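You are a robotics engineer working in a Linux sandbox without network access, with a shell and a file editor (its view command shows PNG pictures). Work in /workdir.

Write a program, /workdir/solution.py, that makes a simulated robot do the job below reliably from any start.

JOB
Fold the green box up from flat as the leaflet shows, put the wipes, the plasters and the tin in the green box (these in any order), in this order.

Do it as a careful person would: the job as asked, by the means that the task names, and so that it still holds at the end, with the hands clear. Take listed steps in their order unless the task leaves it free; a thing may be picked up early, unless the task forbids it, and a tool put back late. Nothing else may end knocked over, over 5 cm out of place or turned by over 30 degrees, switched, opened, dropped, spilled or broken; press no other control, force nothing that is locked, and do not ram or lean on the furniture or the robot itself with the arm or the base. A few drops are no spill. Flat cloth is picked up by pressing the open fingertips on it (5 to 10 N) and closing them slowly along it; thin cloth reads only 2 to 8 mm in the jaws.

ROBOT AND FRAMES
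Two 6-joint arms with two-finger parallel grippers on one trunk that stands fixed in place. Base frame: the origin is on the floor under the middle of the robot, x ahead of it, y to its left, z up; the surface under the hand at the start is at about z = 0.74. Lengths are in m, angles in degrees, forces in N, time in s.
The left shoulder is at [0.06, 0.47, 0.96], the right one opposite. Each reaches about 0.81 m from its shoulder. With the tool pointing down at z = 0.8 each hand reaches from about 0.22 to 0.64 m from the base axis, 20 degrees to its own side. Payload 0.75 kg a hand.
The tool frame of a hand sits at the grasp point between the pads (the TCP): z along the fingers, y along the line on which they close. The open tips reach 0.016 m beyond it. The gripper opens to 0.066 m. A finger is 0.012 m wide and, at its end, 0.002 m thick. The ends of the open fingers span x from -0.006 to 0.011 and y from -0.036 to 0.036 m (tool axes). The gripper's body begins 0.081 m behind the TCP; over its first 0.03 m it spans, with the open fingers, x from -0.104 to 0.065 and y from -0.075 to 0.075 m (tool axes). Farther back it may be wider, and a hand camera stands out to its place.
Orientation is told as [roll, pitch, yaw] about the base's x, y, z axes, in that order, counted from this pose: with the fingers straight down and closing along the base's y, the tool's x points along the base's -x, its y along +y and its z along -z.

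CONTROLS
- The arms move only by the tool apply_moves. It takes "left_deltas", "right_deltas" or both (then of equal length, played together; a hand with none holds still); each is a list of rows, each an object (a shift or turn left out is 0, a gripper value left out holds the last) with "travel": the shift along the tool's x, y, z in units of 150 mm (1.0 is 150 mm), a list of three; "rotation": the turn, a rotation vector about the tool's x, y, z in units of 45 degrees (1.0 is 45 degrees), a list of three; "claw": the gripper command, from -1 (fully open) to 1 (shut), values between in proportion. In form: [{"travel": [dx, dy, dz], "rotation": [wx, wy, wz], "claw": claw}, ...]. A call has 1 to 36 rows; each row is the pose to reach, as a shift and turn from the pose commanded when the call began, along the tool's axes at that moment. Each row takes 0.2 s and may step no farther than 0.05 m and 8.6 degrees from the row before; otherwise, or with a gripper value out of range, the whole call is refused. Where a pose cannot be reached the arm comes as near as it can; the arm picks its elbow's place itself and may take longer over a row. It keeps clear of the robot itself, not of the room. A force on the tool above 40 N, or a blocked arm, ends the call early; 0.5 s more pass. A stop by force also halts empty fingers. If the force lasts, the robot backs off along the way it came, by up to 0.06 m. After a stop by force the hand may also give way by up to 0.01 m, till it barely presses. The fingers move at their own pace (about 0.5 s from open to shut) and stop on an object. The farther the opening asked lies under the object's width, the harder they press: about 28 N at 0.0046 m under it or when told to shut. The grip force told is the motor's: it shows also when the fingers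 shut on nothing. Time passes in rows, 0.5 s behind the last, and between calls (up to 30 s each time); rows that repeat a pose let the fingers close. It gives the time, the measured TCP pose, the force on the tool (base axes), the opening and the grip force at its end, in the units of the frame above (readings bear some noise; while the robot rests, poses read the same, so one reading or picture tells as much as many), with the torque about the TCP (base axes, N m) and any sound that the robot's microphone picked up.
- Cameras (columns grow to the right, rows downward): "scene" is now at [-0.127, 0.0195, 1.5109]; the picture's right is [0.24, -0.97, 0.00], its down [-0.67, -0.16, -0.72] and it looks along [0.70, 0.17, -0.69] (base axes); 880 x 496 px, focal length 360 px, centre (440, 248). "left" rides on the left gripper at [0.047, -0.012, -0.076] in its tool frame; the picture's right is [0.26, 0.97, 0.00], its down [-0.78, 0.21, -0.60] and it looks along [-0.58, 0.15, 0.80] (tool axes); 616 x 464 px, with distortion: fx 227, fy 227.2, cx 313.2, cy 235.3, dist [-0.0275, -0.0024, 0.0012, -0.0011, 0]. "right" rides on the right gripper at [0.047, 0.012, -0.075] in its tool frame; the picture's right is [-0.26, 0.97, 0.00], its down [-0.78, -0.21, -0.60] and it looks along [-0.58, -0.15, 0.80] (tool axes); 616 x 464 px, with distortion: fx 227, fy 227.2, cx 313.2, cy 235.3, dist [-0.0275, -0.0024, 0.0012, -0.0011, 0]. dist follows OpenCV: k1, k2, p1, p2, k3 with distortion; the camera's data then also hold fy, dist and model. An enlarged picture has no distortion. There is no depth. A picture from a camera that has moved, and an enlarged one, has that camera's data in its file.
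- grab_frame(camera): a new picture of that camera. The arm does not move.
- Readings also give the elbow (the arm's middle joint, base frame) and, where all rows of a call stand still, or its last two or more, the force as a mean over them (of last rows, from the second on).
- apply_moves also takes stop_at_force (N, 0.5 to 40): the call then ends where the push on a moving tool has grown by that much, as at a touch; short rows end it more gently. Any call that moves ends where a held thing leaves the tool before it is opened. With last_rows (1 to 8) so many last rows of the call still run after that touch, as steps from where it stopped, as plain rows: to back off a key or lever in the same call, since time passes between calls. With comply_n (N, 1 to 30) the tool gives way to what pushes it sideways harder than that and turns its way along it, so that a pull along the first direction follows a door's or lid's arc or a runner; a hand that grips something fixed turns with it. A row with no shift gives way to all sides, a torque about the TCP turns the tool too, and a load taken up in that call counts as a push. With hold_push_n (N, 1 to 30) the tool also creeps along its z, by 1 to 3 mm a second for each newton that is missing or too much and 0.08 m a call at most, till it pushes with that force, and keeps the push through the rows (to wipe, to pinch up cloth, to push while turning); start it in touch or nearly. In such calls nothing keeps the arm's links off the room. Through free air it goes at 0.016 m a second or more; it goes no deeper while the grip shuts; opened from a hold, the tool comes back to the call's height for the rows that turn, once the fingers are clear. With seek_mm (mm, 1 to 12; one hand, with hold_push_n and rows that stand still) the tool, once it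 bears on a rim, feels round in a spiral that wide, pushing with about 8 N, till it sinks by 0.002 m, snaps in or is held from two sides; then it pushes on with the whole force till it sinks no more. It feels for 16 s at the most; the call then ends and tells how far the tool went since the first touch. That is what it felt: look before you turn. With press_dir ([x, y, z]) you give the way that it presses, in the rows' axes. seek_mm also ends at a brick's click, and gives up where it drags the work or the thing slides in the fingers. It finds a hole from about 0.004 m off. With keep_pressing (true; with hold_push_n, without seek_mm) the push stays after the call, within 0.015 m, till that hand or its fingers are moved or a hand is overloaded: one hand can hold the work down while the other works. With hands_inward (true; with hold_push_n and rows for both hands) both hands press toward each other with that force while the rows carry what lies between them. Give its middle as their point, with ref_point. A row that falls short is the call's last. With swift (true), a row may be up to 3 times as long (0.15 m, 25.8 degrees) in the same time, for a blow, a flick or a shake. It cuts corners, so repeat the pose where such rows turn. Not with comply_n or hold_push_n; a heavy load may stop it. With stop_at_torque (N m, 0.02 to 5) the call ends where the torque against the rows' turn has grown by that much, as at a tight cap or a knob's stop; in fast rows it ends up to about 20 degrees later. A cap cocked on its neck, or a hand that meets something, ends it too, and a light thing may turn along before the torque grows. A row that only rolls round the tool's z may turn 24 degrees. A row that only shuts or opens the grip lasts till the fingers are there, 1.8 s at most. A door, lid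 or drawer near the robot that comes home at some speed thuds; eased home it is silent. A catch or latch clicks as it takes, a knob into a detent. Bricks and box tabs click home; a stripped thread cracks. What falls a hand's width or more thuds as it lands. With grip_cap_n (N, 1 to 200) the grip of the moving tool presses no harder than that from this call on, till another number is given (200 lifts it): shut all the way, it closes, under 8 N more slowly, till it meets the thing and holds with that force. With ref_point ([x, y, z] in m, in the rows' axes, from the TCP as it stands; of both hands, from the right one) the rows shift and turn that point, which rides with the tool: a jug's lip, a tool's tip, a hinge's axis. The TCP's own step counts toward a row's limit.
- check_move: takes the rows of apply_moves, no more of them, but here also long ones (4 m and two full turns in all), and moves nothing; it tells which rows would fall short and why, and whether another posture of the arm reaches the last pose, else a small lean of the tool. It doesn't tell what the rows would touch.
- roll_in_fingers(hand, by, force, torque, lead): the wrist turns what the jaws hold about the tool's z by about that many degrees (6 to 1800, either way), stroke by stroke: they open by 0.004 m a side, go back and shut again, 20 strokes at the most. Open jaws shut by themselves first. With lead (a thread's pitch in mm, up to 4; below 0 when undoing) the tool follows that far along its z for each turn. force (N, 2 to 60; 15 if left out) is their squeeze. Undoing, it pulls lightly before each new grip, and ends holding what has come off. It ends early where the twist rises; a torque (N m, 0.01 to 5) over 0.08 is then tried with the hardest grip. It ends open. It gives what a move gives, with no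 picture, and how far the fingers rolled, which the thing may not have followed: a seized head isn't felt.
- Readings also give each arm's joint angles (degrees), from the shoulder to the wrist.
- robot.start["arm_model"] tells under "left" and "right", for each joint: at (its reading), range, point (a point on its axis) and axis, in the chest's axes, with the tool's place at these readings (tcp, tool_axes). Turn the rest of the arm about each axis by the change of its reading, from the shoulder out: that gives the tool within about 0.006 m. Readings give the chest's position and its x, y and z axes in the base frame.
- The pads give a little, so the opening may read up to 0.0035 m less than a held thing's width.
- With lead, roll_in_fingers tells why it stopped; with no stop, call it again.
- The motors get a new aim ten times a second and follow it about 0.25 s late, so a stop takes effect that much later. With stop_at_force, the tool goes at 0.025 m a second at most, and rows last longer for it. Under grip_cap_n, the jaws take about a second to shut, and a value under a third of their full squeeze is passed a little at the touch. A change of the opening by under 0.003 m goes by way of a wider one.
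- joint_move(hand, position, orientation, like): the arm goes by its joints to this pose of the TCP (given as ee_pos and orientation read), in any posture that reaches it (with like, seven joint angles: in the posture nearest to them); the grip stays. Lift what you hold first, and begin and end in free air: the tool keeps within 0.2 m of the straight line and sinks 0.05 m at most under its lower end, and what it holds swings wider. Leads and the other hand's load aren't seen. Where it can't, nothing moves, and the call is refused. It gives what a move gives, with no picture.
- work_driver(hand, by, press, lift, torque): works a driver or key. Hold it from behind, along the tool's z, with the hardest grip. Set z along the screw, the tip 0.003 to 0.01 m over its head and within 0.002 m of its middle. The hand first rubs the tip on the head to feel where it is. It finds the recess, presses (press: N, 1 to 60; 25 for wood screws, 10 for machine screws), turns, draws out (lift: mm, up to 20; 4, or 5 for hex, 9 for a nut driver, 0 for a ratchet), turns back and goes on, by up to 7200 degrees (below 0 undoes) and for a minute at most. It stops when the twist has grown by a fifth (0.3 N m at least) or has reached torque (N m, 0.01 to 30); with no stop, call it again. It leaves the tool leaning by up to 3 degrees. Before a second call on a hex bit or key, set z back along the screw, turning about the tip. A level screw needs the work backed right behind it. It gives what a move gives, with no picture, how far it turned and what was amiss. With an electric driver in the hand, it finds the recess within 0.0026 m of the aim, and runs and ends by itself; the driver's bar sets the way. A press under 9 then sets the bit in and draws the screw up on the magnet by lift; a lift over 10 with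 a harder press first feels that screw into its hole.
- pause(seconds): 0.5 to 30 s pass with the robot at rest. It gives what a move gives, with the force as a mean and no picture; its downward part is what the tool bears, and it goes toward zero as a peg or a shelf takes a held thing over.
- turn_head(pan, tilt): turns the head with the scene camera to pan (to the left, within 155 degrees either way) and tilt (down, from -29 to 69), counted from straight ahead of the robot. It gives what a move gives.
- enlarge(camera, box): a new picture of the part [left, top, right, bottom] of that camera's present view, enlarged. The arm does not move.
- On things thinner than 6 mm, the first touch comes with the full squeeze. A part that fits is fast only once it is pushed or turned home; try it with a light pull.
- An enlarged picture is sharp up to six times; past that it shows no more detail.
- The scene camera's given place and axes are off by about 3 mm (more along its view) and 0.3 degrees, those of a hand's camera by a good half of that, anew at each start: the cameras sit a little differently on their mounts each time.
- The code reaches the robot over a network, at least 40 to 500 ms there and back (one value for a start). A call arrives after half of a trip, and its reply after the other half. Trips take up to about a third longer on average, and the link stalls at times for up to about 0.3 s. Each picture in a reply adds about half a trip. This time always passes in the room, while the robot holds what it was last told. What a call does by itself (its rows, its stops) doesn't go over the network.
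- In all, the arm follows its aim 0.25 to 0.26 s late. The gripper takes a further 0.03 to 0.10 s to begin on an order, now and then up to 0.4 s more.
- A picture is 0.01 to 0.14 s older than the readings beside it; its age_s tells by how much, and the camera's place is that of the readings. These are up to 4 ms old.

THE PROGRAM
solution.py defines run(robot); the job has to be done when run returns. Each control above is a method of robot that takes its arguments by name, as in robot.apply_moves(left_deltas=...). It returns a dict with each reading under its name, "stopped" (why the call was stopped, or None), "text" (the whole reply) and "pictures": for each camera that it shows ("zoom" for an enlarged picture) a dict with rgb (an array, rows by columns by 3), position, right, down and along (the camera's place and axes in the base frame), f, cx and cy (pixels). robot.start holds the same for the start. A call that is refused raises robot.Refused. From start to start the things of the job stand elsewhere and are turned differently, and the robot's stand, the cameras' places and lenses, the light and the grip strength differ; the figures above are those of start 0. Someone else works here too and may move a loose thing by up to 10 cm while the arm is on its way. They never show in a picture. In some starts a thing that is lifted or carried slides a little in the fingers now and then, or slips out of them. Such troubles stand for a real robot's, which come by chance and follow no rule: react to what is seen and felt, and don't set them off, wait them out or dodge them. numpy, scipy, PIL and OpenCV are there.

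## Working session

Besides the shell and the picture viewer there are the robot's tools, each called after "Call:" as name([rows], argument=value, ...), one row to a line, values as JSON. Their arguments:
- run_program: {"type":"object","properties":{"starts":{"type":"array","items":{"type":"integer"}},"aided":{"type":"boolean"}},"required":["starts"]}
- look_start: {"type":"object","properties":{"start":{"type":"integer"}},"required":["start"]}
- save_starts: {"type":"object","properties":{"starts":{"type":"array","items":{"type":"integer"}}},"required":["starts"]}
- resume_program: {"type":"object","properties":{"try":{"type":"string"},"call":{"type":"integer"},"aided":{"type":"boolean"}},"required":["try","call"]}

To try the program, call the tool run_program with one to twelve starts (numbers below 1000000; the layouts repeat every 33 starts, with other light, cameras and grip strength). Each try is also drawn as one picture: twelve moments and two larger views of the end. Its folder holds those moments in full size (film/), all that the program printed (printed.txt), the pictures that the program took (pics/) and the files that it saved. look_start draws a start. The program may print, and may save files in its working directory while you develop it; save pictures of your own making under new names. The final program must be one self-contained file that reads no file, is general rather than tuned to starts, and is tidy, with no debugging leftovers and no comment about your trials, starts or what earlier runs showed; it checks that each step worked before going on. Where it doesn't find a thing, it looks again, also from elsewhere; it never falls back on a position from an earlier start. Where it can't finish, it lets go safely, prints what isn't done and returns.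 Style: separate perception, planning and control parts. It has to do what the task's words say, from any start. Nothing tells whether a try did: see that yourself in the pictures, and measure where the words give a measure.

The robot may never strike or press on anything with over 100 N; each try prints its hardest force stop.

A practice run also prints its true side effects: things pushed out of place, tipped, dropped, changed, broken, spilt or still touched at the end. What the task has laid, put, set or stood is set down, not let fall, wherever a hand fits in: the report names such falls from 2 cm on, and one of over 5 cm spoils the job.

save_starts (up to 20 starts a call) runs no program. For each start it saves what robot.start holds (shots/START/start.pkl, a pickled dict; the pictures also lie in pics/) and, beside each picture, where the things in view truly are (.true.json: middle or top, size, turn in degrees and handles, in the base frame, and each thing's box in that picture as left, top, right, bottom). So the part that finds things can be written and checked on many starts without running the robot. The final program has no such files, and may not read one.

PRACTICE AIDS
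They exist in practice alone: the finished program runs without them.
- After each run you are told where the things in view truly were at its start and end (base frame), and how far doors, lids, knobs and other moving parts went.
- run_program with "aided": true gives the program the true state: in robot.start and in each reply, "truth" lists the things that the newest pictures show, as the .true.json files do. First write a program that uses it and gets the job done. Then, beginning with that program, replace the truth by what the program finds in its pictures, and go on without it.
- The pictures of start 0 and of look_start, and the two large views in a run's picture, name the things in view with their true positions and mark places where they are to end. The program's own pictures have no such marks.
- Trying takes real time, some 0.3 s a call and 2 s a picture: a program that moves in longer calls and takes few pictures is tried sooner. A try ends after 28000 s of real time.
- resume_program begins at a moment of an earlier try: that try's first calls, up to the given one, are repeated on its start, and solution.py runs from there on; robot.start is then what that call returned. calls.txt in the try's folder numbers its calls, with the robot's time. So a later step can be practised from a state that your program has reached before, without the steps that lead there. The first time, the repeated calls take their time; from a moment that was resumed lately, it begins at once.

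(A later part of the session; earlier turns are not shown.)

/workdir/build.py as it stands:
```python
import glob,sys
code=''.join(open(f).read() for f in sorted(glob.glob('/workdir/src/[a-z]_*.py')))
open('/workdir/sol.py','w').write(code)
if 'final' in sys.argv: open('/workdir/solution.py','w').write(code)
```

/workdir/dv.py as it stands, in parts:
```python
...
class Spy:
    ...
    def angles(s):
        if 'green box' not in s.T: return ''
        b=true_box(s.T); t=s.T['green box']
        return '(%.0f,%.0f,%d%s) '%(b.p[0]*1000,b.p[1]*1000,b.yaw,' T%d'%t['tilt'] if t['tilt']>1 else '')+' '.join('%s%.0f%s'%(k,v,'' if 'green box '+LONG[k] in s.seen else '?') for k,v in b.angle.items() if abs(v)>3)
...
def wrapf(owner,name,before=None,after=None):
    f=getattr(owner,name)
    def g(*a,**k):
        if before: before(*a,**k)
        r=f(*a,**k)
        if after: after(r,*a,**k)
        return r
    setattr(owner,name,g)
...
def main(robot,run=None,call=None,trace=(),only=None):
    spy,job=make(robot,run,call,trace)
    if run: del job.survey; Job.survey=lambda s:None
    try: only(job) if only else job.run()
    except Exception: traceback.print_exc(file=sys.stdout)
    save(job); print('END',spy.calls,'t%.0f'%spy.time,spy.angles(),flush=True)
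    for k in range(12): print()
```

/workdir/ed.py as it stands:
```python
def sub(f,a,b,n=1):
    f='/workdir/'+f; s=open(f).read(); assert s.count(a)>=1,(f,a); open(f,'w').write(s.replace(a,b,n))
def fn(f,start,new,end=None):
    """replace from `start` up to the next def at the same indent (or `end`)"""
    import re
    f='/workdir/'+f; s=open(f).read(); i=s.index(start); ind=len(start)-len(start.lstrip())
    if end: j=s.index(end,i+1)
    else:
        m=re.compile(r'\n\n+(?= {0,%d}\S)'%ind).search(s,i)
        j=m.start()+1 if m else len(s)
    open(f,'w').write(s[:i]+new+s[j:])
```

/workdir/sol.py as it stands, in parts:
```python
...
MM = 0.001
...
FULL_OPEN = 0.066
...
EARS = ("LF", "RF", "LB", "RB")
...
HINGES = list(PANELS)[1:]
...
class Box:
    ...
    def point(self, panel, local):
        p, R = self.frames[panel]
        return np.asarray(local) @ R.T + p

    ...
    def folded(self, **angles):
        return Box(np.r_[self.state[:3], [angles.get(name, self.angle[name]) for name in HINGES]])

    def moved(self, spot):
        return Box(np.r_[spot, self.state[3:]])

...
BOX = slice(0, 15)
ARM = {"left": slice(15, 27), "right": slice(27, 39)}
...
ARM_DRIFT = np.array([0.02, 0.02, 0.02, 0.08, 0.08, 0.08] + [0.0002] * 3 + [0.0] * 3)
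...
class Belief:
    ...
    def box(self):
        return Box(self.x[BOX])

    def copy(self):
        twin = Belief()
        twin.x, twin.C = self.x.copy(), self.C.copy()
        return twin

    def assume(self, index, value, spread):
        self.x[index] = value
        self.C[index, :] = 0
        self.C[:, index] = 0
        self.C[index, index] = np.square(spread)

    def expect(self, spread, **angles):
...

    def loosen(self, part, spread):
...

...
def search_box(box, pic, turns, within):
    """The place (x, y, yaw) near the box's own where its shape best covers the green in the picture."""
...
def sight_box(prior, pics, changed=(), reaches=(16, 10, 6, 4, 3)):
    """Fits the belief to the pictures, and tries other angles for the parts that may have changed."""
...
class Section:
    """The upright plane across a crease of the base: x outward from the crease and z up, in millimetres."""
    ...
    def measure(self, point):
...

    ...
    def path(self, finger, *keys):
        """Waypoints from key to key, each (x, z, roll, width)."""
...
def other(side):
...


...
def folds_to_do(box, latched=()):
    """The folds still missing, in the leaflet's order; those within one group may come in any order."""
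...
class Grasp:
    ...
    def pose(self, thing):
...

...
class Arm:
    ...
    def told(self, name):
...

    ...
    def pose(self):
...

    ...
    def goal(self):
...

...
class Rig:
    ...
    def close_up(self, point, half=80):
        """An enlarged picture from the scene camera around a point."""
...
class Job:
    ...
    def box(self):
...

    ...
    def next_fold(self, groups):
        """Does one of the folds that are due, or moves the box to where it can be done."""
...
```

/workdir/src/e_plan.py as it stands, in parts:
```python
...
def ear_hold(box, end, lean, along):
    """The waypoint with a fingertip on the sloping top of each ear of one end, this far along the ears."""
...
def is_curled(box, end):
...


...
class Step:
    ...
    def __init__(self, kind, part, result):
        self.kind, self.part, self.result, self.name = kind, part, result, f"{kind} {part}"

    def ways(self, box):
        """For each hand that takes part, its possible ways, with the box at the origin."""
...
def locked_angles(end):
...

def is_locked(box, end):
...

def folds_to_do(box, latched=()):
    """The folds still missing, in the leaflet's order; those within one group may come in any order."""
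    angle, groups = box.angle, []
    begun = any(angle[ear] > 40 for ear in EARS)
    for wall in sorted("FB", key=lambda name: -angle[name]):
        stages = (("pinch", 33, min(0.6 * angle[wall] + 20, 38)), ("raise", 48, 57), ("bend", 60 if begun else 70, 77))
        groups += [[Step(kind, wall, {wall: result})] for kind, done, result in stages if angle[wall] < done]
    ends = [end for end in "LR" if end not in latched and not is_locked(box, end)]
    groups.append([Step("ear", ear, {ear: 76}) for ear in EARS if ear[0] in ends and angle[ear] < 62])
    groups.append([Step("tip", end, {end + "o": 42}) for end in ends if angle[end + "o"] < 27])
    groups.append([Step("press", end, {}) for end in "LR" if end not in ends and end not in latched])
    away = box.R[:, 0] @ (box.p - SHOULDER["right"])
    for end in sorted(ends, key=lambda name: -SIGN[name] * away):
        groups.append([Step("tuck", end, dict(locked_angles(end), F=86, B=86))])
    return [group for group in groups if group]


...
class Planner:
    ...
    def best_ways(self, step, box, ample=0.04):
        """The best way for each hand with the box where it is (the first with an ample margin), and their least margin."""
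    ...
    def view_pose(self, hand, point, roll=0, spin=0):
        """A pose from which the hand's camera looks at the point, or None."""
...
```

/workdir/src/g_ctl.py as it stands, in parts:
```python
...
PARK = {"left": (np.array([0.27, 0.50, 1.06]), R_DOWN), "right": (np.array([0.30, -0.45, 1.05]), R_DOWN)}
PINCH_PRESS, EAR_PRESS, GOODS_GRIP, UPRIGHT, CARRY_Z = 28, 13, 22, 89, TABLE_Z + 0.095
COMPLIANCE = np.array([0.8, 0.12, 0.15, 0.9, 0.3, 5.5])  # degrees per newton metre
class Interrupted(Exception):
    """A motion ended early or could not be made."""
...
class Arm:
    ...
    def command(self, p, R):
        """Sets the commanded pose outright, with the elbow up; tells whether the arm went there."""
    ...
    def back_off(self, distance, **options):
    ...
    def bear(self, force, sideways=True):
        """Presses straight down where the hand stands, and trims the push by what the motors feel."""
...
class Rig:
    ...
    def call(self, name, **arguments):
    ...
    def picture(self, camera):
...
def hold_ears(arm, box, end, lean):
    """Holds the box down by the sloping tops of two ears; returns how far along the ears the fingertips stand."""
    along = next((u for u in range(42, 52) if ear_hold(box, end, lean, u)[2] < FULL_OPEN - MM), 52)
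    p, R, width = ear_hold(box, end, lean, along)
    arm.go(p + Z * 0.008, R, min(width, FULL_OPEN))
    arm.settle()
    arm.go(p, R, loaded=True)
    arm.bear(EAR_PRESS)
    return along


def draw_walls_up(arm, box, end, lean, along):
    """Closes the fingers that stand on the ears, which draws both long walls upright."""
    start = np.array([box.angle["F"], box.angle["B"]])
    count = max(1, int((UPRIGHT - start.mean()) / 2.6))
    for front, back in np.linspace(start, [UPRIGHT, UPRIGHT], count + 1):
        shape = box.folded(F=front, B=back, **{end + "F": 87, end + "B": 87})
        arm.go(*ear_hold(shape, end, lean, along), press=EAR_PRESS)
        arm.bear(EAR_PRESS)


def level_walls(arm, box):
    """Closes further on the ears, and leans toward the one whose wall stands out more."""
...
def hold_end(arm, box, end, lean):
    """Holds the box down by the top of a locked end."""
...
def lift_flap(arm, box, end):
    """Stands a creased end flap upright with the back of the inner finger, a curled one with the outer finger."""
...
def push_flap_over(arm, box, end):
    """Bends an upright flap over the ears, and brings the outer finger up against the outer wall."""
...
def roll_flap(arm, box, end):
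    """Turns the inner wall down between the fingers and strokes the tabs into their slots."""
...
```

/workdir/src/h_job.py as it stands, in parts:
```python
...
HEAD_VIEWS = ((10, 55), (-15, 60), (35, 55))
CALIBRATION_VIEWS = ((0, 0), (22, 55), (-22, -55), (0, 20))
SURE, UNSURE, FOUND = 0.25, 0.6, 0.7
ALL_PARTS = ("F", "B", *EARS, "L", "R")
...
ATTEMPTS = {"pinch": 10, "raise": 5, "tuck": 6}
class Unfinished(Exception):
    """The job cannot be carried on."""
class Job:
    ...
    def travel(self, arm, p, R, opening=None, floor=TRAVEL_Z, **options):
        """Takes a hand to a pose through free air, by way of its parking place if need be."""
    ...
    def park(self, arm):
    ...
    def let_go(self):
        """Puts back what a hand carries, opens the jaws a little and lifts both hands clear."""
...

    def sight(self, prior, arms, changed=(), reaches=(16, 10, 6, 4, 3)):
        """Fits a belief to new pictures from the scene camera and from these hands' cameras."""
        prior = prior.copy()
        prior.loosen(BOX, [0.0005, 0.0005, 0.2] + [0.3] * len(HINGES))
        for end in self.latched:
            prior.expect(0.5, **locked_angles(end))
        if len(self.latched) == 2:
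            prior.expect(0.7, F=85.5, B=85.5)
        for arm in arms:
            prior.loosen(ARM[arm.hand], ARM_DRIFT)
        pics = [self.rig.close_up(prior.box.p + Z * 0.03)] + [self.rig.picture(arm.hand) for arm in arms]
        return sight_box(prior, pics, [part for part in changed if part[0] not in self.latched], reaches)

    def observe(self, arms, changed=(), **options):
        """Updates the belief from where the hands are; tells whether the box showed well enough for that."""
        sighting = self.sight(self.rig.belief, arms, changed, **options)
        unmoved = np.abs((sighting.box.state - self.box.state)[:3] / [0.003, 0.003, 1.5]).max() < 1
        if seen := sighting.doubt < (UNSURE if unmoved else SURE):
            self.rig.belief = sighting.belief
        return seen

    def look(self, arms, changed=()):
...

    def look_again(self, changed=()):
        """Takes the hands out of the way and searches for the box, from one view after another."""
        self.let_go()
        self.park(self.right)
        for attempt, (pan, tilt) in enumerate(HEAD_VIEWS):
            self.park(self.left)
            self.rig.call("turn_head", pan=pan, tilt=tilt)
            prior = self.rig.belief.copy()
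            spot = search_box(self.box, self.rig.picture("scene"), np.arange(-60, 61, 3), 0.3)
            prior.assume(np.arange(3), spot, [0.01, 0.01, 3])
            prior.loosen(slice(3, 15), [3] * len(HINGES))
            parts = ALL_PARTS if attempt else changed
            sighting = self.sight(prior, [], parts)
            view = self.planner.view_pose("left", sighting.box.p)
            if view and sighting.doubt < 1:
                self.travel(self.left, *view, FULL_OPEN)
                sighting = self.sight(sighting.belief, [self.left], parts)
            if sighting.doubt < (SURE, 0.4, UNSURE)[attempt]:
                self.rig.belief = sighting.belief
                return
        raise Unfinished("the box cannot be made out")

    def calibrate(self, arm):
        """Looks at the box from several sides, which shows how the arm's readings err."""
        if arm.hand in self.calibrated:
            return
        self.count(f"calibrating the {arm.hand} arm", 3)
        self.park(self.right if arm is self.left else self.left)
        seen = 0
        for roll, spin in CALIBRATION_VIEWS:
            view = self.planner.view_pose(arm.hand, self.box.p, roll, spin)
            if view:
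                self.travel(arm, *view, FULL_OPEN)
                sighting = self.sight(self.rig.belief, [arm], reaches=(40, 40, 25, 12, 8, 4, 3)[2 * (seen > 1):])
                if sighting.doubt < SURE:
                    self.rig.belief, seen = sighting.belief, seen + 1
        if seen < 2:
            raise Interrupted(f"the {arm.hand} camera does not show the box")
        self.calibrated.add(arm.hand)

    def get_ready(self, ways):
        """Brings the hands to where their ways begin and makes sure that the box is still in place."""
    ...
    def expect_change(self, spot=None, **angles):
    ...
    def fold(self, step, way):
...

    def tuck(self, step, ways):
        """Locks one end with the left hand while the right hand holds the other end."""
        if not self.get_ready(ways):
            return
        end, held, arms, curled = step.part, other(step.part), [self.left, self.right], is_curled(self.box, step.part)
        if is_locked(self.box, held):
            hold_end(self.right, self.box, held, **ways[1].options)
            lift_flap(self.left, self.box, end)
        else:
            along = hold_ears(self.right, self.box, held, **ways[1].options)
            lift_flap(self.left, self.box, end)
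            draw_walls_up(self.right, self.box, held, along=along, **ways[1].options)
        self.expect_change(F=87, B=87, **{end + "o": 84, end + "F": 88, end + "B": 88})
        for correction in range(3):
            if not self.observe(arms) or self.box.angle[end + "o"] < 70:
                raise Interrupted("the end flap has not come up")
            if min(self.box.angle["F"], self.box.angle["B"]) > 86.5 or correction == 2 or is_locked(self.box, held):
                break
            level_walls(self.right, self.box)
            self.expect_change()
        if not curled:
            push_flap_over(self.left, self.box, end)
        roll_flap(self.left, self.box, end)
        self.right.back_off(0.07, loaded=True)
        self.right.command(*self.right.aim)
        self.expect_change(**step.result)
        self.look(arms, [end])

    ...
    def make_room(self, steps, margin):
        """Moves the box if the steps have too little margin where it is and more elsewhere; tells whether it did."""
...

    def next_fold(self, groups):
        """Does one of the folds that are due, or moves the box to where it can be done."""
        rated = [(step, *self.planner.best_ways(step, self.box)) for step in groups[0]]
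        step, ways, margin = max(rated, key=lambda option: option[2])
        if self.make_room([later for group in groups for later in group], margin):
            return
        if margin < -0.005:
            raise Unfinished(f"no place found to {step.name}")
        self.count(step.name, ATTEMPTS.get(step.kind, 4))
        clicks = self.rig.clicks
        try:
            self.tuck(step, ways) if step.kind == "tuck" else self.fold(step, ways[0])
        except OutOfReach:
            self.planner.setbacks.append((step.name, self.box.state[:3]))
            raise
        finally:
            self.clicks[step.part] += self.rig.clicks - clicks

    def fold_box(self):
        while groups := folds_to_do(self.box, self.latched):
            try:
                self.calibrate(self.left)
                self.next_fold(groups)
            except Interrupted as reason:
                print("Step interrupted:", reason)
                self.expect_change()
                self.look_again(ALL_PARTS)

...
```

View /workdir/v/a.png

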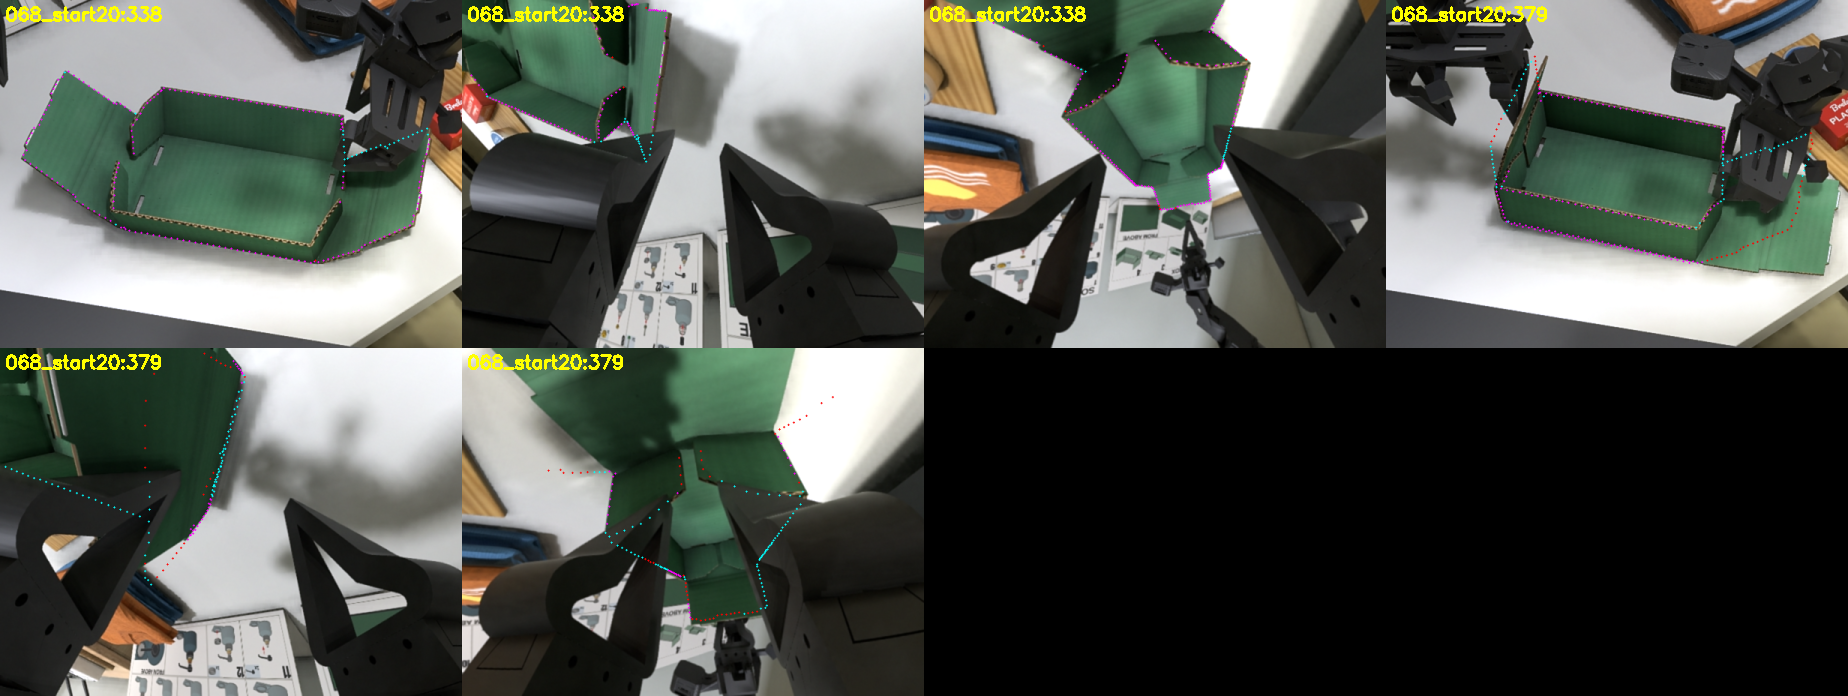

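```bash
cd /workdir; cat >> xp.py <<'EOF'
def watch(job,hand='right'):
    """print truth after each skill-level move of a hand"""
    spy=job.rig.robot
    def show(tag):
        a=job.rig.arms[hand]; b=job.box; held=watch.end; sec=Section(b,held); p=a.pose[0]; g=a.goal[0]; F=np.array(a.told('wrist_force'))
        print('  ',spy.calls,tag,'w%.0f'%(a.width*1000),'x%.0f z%.0f (goal %.0f %.0f)'%(*sec.measure(p),*sec.measure(g)),'F%.0f/%.0f'%(F[2],F@sec.outward),spy.angles())
    wrapf(Job,'tuck',before=lambda j,s,w:setattr(watch,'end',other(s.part)))
    wrapf(sol,'hold_ears',before=lambda *a,**k:job.rig.close_up(job.box.p))
    wrapf(sol,'hold_end',before=lambda *a,**k:job.rig.close_up(job.box.p))
    wrapf(sol,'push_flap_over',before=lambda *a,**k:job.rig.close_up(job.box.p))
    wrapf(Arm,'bear',after=lambda r,a,*x,**k:a.hand==hand and show('bear'))
    for n in ('lift_flap','push_flap_over','roll_flap'): wrapf(sol,n,after=lambda *a,n=n,**k:show(n))
def one_fold(j):
    try: j.next_fold(folds_to_do(j.box,j.latched))
    except Interrupted as e: print('INT',e)
EOF
cat > solution.py <<'EOF'
import sys; sys.path.insert(0,'/workdir')
import dv,xp,sol
def go(j): xp.watch(j); xp.one_fold(j)
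def run(robot): dv.main(robot,'068_start20',319,only=go)
EOF
```

```text
(no output)
```

Call:
resume_program(try="068_start20", call=319, aided=true)

```text
start 20: the program ran to its end; ended at 492 s after 62 calls; force stops 0; side effects: gift left front ear is still touched; gift left back ear is still touched; gift right inner is still touched; picture: runs/075_start20/film.png
truly, at the start (base frame, m): green box middle [0.281, 0.18, 0.741], turned -8.0 degrees; wipes middle [0.438, -0.088, 0.762], turned -49.0 degrees; green box inside top [0.282, 0.183, 0.743], turned -8.0 degrees; plasters middle [0.495, -0.031, 0.759], turned -45.0 degrees; tin middle [0.551, 0.025, 0.761], turned -45.0 degrees; green box front wall middle [0.269, 0.09, 0.741], turned to 0.0 degrees (shut 90.0, open 0.0); green box right front ear middle [0.39, 0.074, 0.741], turned to 0.0 degrees (shut 90.0, open 0.0); green box back wall middle [0.294, 0.269, 0.741], turned to 0.0 degrees (shut 90.0, open 0.0); green box right outer wall middle [0.408, 0.161, 0.741], turned to 0.0 degrees (shut 90.0, open 0.0); green box right back ear middle [0.415, 0.25, 0.741], turned to 0.0 degrees (shut 90.0, open 0.0); green box left outer wall middle [0.155, 0.198, 0.741], turned to 0.0 degrees (shut 90.0, open 0.0); small bamboo board middle [0.498, -0.028, 0.743], turned -45.0 degrees; green box right wall top middle [0.44, 0.157, 0.741], turned to 0.0 degrees (shut 90.0, open 0.0); green box left front ear middle [0.148, 0.109, 0.741], turned to 0.0 degrees (shut 90.0, open 0.0); green box left back ear middle [0.173, 0.285, 0.741], turned to 0.0 degrees (shut 90.0, open 0.0); green box right inner wall middle [0.471, 0.152, 0.741], turned to 0.0 degrees (shut 90.0, open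 0.0)
truly, at the end (base frame, m): green box middle [0.364, 0.19, 0.746], turned 86.0 degrees; wipes middle [0.438, -0.088, 0.762], turned -49.0 degrees; green box inside top [0.36, 0.19, 0.748], turned 86.0 degrees; plasters middle [0.495, -0.031, 0.759], turned -45.0 degrees; tin middle [0.551, 0.025, 0.761], turned -45.0 degrees; green box right wall top middle [0.371, 0.284, 0.813], turned to 7.3 degrees (shut 90.0, open 0.0); green box right inner wall middle [0.37, 0.276, 0.843], turned to 4.4 degrees (shut 90.0, open 0.0); green box left back ear middle [0.323, 0.093, 0.769], turned to 83.2 degrees (shut 90.0, open 0.0); green box left front ear middle [0.393, 0.09, 0.77], turned to 86.3 degrees (shut 90.0, open 0.0); green box left outer wall middle [0.355, 0.064, 0.748], turned to 16.4 degrees (shut 90.0, open 0.0); green box right outer wall middle [0.371, 0.286, 0.78], turned to 90.4 degrees (shut 90.0, open 0.0); green box left wall top middle [0.353, 0.032, 0.756], turned to 1.0 degrees (shut 90.0, open 0.0); green box right front ear middle [0.406, 0.28, 0.78], turned to 90.0 degrees (shut 90.0, open 0.0); green box right back ear middle [0.337, 0.285, 0.778], turned to 90.0 degrees (shut 90.0, open 0.0); green box left inner wall middle [0.351, 0.002, 0.764], turned to 1.1 degrees (shut 90.0, open 0.0); green box back wall middle [0.303, 0.193, 0.775], turned to 90.8 degrees (shut 90.0, open 0.0)
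truly, parts that move: green box front wall turns from 90 (shut) to 0 (open) degrees: 0 at the start, 0 to 140.5 on the way, 72.5 at the end; green box right front ear turns from 90 (shut) to 0 (open) degrees: 0 at the start, -6.2 to 149 on the way, 90 at the end; green box back wall turns from 90 (shut) to 0 (open) degrees: 0 at the start, 0 to 140.1 on the way, 90.8 at the end; green box right outer wall turns from 90 (shut) to 0 (open) degrees: 0 at the start, 0 to 94.5 on the way, 90.4 at the end; green box right back ear turns from 90 (shut) to 0 (open) degrees: 0 at the start, -5.4 to 149.3 on the way, 90 at the end; green box left outer wall turns from 90 (shut) to 0 (open) degrees: 0 at the start, 0 to 94.5 on the way, 16.4 at the end; green box right wall top turns from 90 (shut) to 0 (open) degrees: 0 at the start, -0.1 to 7.7 on the way, 7.3 at the end; green box left front ear turns from 90 (shut) to 0 (open) degrees: 0 at the start, -6.2 to 149.1 on the way, 86.3 at the end
320 t0 tuck R {'lean': 30} | (366,188,89) F71 LF75 RF76 B75 LB73 RB76 Lo44 Ro44
   see 325 sr s343 d0.05 err 0.4 6.2 -0.3 Li+3
   see 328 sr s314 d0.07 L err 0.4 6.1 -0.4 Li+3 Ri+3
   see 331 sr s253 d0.08 err 0.3 6.0 -0.4 Li+3 Ri+3
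   see 334 sr s356 d0.06 err 0.1 6.0 -0.4 Ri+3
  calib right [ 0.6 -0.  -0.2 -3.1  0.9 -1.8  0.   6.6 -0.8  0.1  0.1  0.2]
   see 339 slr s411 d0.05 err 0.1 5.9 -0.4 Ri+3
   348 bear w65 x13 z58 (goal 10 57) F20/3 (366,188,88 T2) F72 LF74 RF76 B76 LB71 RB76? Lo43 Ro44
   350 lift_flap w65 x15 z57 (goal 10 57) F17/3 (366,189,89 T3) F72? LF71 RF91 B76 LB68 RB91 Lo37 Ro91 Rt5 Ri4
   354 bear w58 x7 z56 (goal -1 58) F20/6 (367,190,88 T3) F72? LF80 RF93 B78 LB78 RB94 Lo34 Ro91 Rt6 Ri4
   358 bear w53 x7 z55 (goal -1 56) F19/7 (367,190,88 T3) F72? LF81 RF94 B80 LB78 RB95 Lo34 Ro91 Rt6 Ri4
   362 bear w47 x5 z53 (goal -1 55) F21/6 (366,190,88 T3) F72? LF83 RF94 B83 LB80 RB95 Lo34 Ro91 Rt6 Ri4
   366 bear w42 x5 z52 (goal -1 53) F20/5 (366,190,87 T3) F72? LF84 RF93 B85 LB81 RB95 Lo34 Ro91 Rt7 Ri4
   370 bear w37 x4 z50 (goal -1 51) F19/4 (365,190,87 T3) F72? LF85 RF90 B88 LB81 RB90 Lo30 Ro90 Rt8 Ri4
   374 bear w34 x4 z49 (goal -1 49) F19/4 (365,190,86 T3) F72? LF86 RF90 B90 LB82 RB90 Lo24 Ro90 Rt7 Ri4
   378 bear w30 x3 z47 (goal -1 47) F21/5 (364,190,86 T3) F72? LF86 RF90 B91 LB83 RB90 Lo16 Ro90 Rt7 Ri4
   see 381 slr s82 d0.62 LB L R err 0.9 4.9 -1.6 F+13 LF-11 RF-4 LB-10 Lo+26 Ri-6
INT the end flap has not come up
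END 381 t492 (364,190,86 T3) F72? LF86 RF90 B91 LB83 RB90 Lo16 Ro90 Rt7 Ri4
```

```bash
cd /workdir; cat > e1.py <<'EOF'
from ed import *
g='src/g_ctl.py'
sub(g,"GOODS_GRIP, UPRIGHT, CARRY_Z = 28, 13,","GOODS_GRIP, UPRIGHT, CARRY_Z = 28, 18,")
sub(g,'''    arm.bear(EAR_PRESS)
    return along''','''    arm.bear(EAR_PRESS - 6)
    return along''')
fn(g,'def draw_walls_up(','''def draw_walls_up(arm, box, end, lean, along):
    """Pushes the ears in over the base and closes the fingers on them, which draws both long walls upright."""
    start, inward = np.array([box.angle["F"], box.angle["B"]]), -Section(box, end).outward
    count, lag = max(1, int((UPRIGHT - start.mean()) / 2.6)), 0.006
    for front, back in np.r_[[start], np.linspace(start, [UPRIGHT, UPRIGHT], count + 1)]:
        p, R, width = ear_hold(box.folded(F=front, B=back, **{end + "F": 89, end + "B": 89}), end, lean, along)
        arm.go(p + inward * lag, R, width, press=max(arm.pressing, 1))
        arm.bear(EAR_PRESS, sideways=False)
        lag = np.clip(lag + (p - arm.pose[0]) @ inward, 0, 0.018)
''')
sub(g,'''           press=EAR_PRESS)
    arm.bear(EAR_PRESS)''','''           press=EAR_PRESS)
    arm.bear(EAR_PRESS, sideways=False)''')
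sub(g,"press=max(arm.pressing, 1))","press=arm.pressing)")
e='src/e_plan.py'
sub(e,'''def folds_to_do(''','''def sprung_back(box):
    """The angles to which the creases return when the hands leave the box."""
    free = [end for end in "LR" if not is_locked(box, end)]
    most = {end + part: angle for end in free for part, angle in zip("oFB", (50, 80, 80))}
    most |= dict.fromkeys("FB", 77) if len(free) == 2 else {}
    return {name: min(box.angle[name], angle) for name, angle in most.items()}


def folds_to_do(''')
sub(e,'''        self.kind, self.part, self.result, self.name = kind, part, result, f"{kind} {part}"
''','''        self.kind, self.part, self.result, self.name = kind, part, result, f"{kind} {part}"
        self.touches = ("F", "B", "L", "R") if kind == "tuck" else (part,)
''')
h='src/h_job.py'
fn(h,'    def sight(','''    def pictures(self, point, arms):
        return [self.rig.close_up(point + Z * 0.03)] + [self.rig.picture(arm.hand) for arm in arms]

    def sight(self, prior, pics, changed=(), reaches=(16, 10, 6, 4, 3)):
        """Fits a belief to the pictures; what is latched is known."""
        prior = prior.copy()
        prior.loosen(BOX, [0.0005, 0.0005, 0.2] + [0.3] * len(HINGES))
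        for end in self.latched:
            prior.expect(0.5, **locked_angles(end))
        if len(self.latched) == 2:
            prior.expect(1.2, F=87, B=87)
        for pic in pics[1:]:
            prior.loosen(ARM[pic.source], ARM_DRIFT)
        return sight_box(prior, pics, [part for part in changed if part[0] not in self.latched], reaches)
''')
sub(h,"self.sight(self.rig.belief, arms, changed, **options)","self.sight(self.rig.belief, self.pictures(self.box.p, arms), changed)")
sub(h,"def observe(self, arms, changed=(), **options):","def observe(self, arms, changed=()):")
sub(h,'''                sighting = self.sight(self.rig.belief, [arm], reaches=(40, 40, 25, 12, 8, 4, 3)[2 * (seen > 1):])
''','''                reaches = (40, 40, 25, 12, 8, 4, 3)[2 * (seen > 1):]
                sighting = self.sight(self.rig.belief, self.pictures(self.box.p, [arm]), reaches=reaches)
''')
fn(h,'    def look_again(','''    def look_again(self, changed=()):
        """Takes the hands out of the way and searches for the box, from one view after another."""
        self.let_go()
        self.park(self.right)
        self.expect_change(**sprung_back(self.box))
        for attempt, (pan, tilt) in enumerate(HEAD_VIEWS):
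            self.park(self.left)
            self.rig.call("turn_head", pan=pan, tilt=tilt)
            found = self.box.moved(search_box(self.box, self.rig.picture("scene"), np.arange(-60, 61, 3), 0.3))
            pics = self.pictures(found.p, [])
            if view := self.planner.view_pose("left", found.p):
                self.travel(self.left, *view, FULL_OPEN)
                pics.append(self.rig.picture("left"))
            sightings = []
            for shift in SHIFTS:
                prior = self.rig.belief.copy()
                prior.assume(np.arange(3), [*found.point("base", shift)[:2], found.yaw], [0.01, 0.01, 3])
                sightings.append(self.sight(prior, pics, ALL_PARTS if attempt else changed))
                if sightings[-1].doubt < SURE / 2:
                    break
            best = max(sightings, key=lambda sighting: sighting.score)
            if best.doubt < (SURE, 0.4, UNSURE)[attempt]:
                self.rig.belief = best.belief
                return
        raise Unfinished("the box cannot be made out")
''')
sub(h,'''SURE, UNSURE''','''SHIFTS = np.array([(0, 0, 0), (20, 0, 0), (-20, 0, 0), (0, 14, 0), (0, -14, 0)]) * MM
SURE, UNSURE''')
fn(h,'    def tuck(','''    def square_up(self, end):
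        """With the flap held up, looks at the box and corrects the long walls till both stand upright."""
        held = other(end)
        self.expect_change(F=87, B=87, **{end + "o": 86}, **dict.fromkeys(EARS, 88))
        for correction in range(3):
            if not self.observe([self.left, self.right], ("F", "B", held)):
                return
            lower = min(self.box.angle["F"], self.box.angle["B"])
            if self.box.angle[end + "o"] < 70 or lower < (77, 80, 83)[correction]:
                raise Interrupted("the walls have not come up")
            if lower > 86.5 or correction == 2 or is_locked(self.box, held):
                return
            level_walls(self.right, self.box)
            self.expect_change()

    def tuck(self, step, ways):
        """Locks one end with the left hand while the right hand holds the other end."""
        if not self.get_ready(ways):
            return
        end, held, curled = step.part, other(step.part), is_curled(self.box, step.part)
        if is_locked(self.box, held):
            hold_end(self.right, self.box, held, **ways[1].options)
            lift_flap(self.left, self.box, end)
        else:
            along = hold_ears(self.right, self.box, held, **ways[1].options)
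            lift_flap(self.left, self.box, end)
            draw_walls_up(self.right, self.box, held, along=along, **ways[1].options)
        self.square_up(end)
        if not curled:
            push_flap_over(self.left, self.box, end)
        roll_flap(self.left, self.box, end)
        self.right.back_off(0.07, loaded=True)
        self.right.command(*self.right.aim)
        self.expect_change(**step.result, **{held + "F": 85, held + "B": 85})
        self.look([self.left, self.right], [end, held])
''')
fn(h,'    def next_fold(','''    def next_fold(self, groups):
        """Does one of the folds that are due, or moves the box to where it can be done."""
        rated = [(step, *self.planner.best_ways(step, self.box)) for step in groups[0]]
        step, ways, margin = max(rated, key=lambda option: option[2])
        if self.make_room([later for group in groups for later in group], margin):
            return
        if margin < -0.005:
            raise Unfinished(f"no place found to {step.name}")
        self.count(step.name, ATTEMPTS.get(step.kind, 5))
        clicks = self.rig.clicks
        try:
            self.tuck(step, ways) if step.kind == "tuck" else self.fold(step, ways[0])
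        except Interrupted as reason:
            print(f"Interrupted ({step.name}):", reason)
            if isinstance(reason, OutOfReach):
                self.planner.setbacks.append((step.name, self.box.state[:3]))
            self.look_again(step.touches)
        finally:
            self.clicks[step.part] += self.rig.clicks - clicks
''')
sub(h,'''                print("Step interrupted:", reason)
                self.expect_change()
                self.look_again(ALL_PARTS)''','''                print("Interrupted:", reason)
                self.look_again()''')
sub(h,'print("Step interrupted:", reason)','print(f"Interrupted (pack the {name}):", reason)')
EOF
python3 e1.py; python3 build.py
```

```text
(no output)
```

Call:
resume_program(try="068_start20", call=319, aided=true)

```text
start 20: the program ran to its end; ended at 525 s after 77 calls; force stops 0; side effects: none; picture: runs/076_start20/film.png
truly, at the start (base frame, m): green box middle [0.281, 0.18, 0.741], turned -8.0 degrees; wipes middle [0.438, -0.088, 0.762], turned -49.0 degrees; green box inside top [0.282, 0.183, 0.743], turned -8.0 degrees; plasters middle [0.495, -0.031, 0.759], turned -45.0 degrees; tin middle [0.551, 0.025, 0.761], turned -45.0 degrees; green box front wall middle [0.269, 0.09, 0.741], turned to 0.0 degrees (shut 90.0, open 0.0); green box right front ear middle [0.39, 0.074, 0.741], turned to 0.0 degrees (shut 90.0, open 0.0); green box back wall middle [0.294, 0.269, 0.741], turned to 0.0 degrees (shut 90.0, open 0.0); green box right outer wall middle [0.408, 0.161, 0.741], turned to 0.0 degrees (shut 90.0, open 0.0); green box right back ear middle [0.415, 0.25, 0.741], turned to 0.0 degrees (shut 90.0, open 0.0); green box left outer wall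 middle [0.155, 0.198, 0.741], turned to 0.0 degrees (shut 90.0, open 0.0); small bamboo board middle [0.498, -0.028, 0.743], turned -45.0 degrees; green box right wall top middle [0.44, 0.157, 0.741], turned to 0.0 degrees (shut 90.0, open 0.0); green box left front ear middle [0.148, 0.109, 0.741], turned to 0.0 degrees (shut 90.0, open 0.0); green box left back ear middle [0.173, 0.285, 0.741], turned to 0.0 degrees (shut 90.0, open 0.0); green box right inner wall middle [0.471, 0.152, 0.741], turned to 0.0 degrees (shut 90.0, open 0.0)
truly, at the end (base frame, m): green box middle [0.372, 0.188, 0.741], turned 89.0 degrees; wipes middle [0.438, -0.088, 0.762], turned -49.0 degrees; green box inside top [0.368, 0.188, 0.743], turned 89.0 degrees; plasters middle [0.495, -0.031, 0.759], turned -45.0 degrees; tin middle [0.551, 0.025, 0.761], turned -45.0 degrees; green box right inner wall middle [0.374, 0.296, 0.806], turned to 64.6 degrees (shut 90.0, open 0.0); green box back wall middle [0.303, 0.19, 0.77], turned to 75.1 degrees (shut 90.0, open 0.0); green box right back ear middle [0.331, 0.29, 0.775], turned to 76.7 degrees (shut 90.0, open 0.0); green box right wall top middle [0.375, 0.322, 0.791], turned to 38.9 degrees (shut 90.0, open 0.0); green box right outer wall middle [0.375, 0.304, 0.765], turned to 52.0 degrees (shut 90.0, open 0.0); green box right front ear middle [0.417, 0.288, 0.775], turned to 76.7 degrees (shut 90.0, open 0.0); green box front wall middle [0.441, 0.186, 0.77], turned to 75.7 degrees (shut 90.0, open 0.0); green box left back ear middle [0.326, 0.087, 0.775], turned to 73.7 degrees (shut 90.0, open 0.0); green box left front ear middle [0.412, 0.086, 0.775], turned to 76.1 degrees (shut 90.0, open 0.0); green box left outer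 wall middle [0.369, 0.066, 0.758], turned to 34.8 degrees (shut 90.0, open 0.0); green box left wall top middle [0.368, 0.039, 0.777], turned to 1.1 degrees (shut 90.0, open 0.0)
truly, parts that move: green box front wall turns from 90 (shut) to 0 (open) degrees: 0 at the start, 0 to 92.3 on the way, 75.7 at the end; green box right front ear turns from 90 (shut) to 0 (open) degrees: 0 at the start, 0 to 107.1 on the way, 76.7 at the end; green box back wall turns from 90 (shut) to 0 (open) degrees: 0 at the start, 0 to 91.5 on the way, 75.1 at the end; green box right outer wall turns from 90 (shut) to 0 (open) degrees: 0 at the start, 0 to 94.2 on the way, 52 at the end; green box right back ear turns from 90 (shut) to 0 (open) degrees: 0 at the start, 0 to 111.3 on the way, 76.7 at the end; green box left outer wall turns from 90 (shut) to 0 (open) degrees: 0 at the start, 0 to 43.6 on the way, 34.8 at the end; green box right wall top turns from 90 (shut) to 0 (open) degrees: 0 at the start, 0 to 69.3 on the way, 38.9 at the end; green box left front ear turns from 90 (shut) to 0 (open) degrees: 0 at the start, 0 to 96.1 on the way, 76.1 at the end
320 t0 tuck R {'lean': 30} | (366,188,89) F71 LF75 RF76 B75 LB73 RB76 Lo44 Ro44
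   see 325 sr s341 d0.05 err 0.4 6.2 -0.3 Li+3
   see 328 sr s311 d0.06 L err 0.3 6.1 -0.4 Li+3 Ri+3
   see 331 sr s250 d0.08 err 0.3 6.0 -0.4 Ri+3
   see 334 sr s357 d0.06 err 0.1 6.0 -0.4 Ri+3
  calib right [ 0.6  0.  -0.3 -3.1  1.  -1.7  0.2  6.6 -0.7  0.1  0.1  0.2]
   see 339 slr s401 d0.06 err 0.2 5.8 -0.4 Ri+3
   348 bear w65 x15 z56 (goal 10 57) F16/5 (366,188,88 T4) F73 LF74 RF76 B75 LB70 RB76? Lo42 Ro44
   350 lift_flap w65 x16 z55 (goal 10 57) F16/4 (367,189,89 T4) F74 LF71 RF91 B75? LB68 RB91 Lo37 Ro91 Rt5 Ri4
   352 bear w58 x2 z55 (goal -8 58) F19/6 (370,196,90 T4) F75 LF79 RF105 B75? LB80 RB108 Lo34 Ro94 Rt7 Ri4
   353 bear w58 x-3 z56 (goal -13 58) F18/7 (370,196,90 T4) F74 LF86 RF105 B75? LB87 RB108 Lo34 Ro94 Rt7 Ri4
   354 bear w52 x-3 z55 (goal -13 56) F18/6 (370,195,90 T4) F77 LF87 RF107 B75? LB87 RB111 Lo34 Ro94 Rt8 Ri4
   355 bear w48 x-3 z53 (goal -12 55) F17/5 (370,195,90 T4) F80 LF87 RF107 B75? LB87 RB111 Lo34 Ro93 Rt10 Ri4
   356 bear w43 x-4 z51 (goal -11 53) F18/2 (370,194,90 T4) F83 LF89 RF104 B75? LB89 RB107 Lo34 Ro92 Rt10 Ri5
   357 bear w38 x-2 z50 (goal -10 51) F18/3 (370,193,90 T4) F86 LF89 RF91 B75? LB88 RB91 Lo34 Ro90 Rt10 Ri5
   358 bear w33 x-2 z47 (goal -10 49) F19/2 (370,192,90 T4) F90 LF90 RF90 B75? LB88 RB90 Lo34 Ro90 Rt8 Ri5
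   359 bear w33 x-4 z48 (goal -11 47) F19/3 (370,192,90 T4) F89 LF92 RF90 B75? LB91 RB90 Lo34 Ro90 Rt8 Ri5
   see 362 slr s153 d0.40 R LF err 1.9 3.3 -2.6 F-6 LF-8 RF-6 B+16 RB-4 Li-3 Ri-8
   365 push_flap_over w29 x-3 z45 (goal -11 47) F17/1 (371,192,89) F92 LF90 RF90 B75? LB88 RB90 Lo34 Ro90 Rt68 Ri10
   380 roll_flap w28 x-4 z44 (goal -11 47) F17/-2 (372,188,89) F92 LF96 RF88 B92? LB93 RB88 Lo35 Ro52 Rt39 Ri65
   see 385 slr s220 d0.37 LB LF B err -0.5 5.3 -0.5 F-16 LF+12 RF+9 B+11 LB+13 RB+16 Ro-3
   see 396 sl s208 d0.35 RF B err -0.2 4.2 -0.5 RF+15 B+7 RB+18 Ro-16 Ri+65
   see 396 sl s247 d0.22 RF RB B err -0.2 5.0 -0.5 RF+13 B+6 RB+19 Ro-13 Ri+63
   see 396 sl s14 d0.97 RF LF L B LB R err -1.3 -14.4 -0.4 RF+13 B+11 LB+6 RB+13 Lo+10 Li+7 Ro+28 Ri+41
   see 396 sl s233 d0.16 RB err -0.3 5.0 -0.5 RF+19 RB+20 Ro+47 Ri+77
   see 396 sl s25 d0.91 L LF RB B err 19.8 -4.3 -0.4 F+22 RF+13 B+9 LB+8 RB+13 Lo-21 Li+45 Ro+39 Ri+77
END 396 t525 (372,188,89) F76 LF76 RF77 B75 LB74 RB77 Lo35 Ro52 Rt39 Ri65
```

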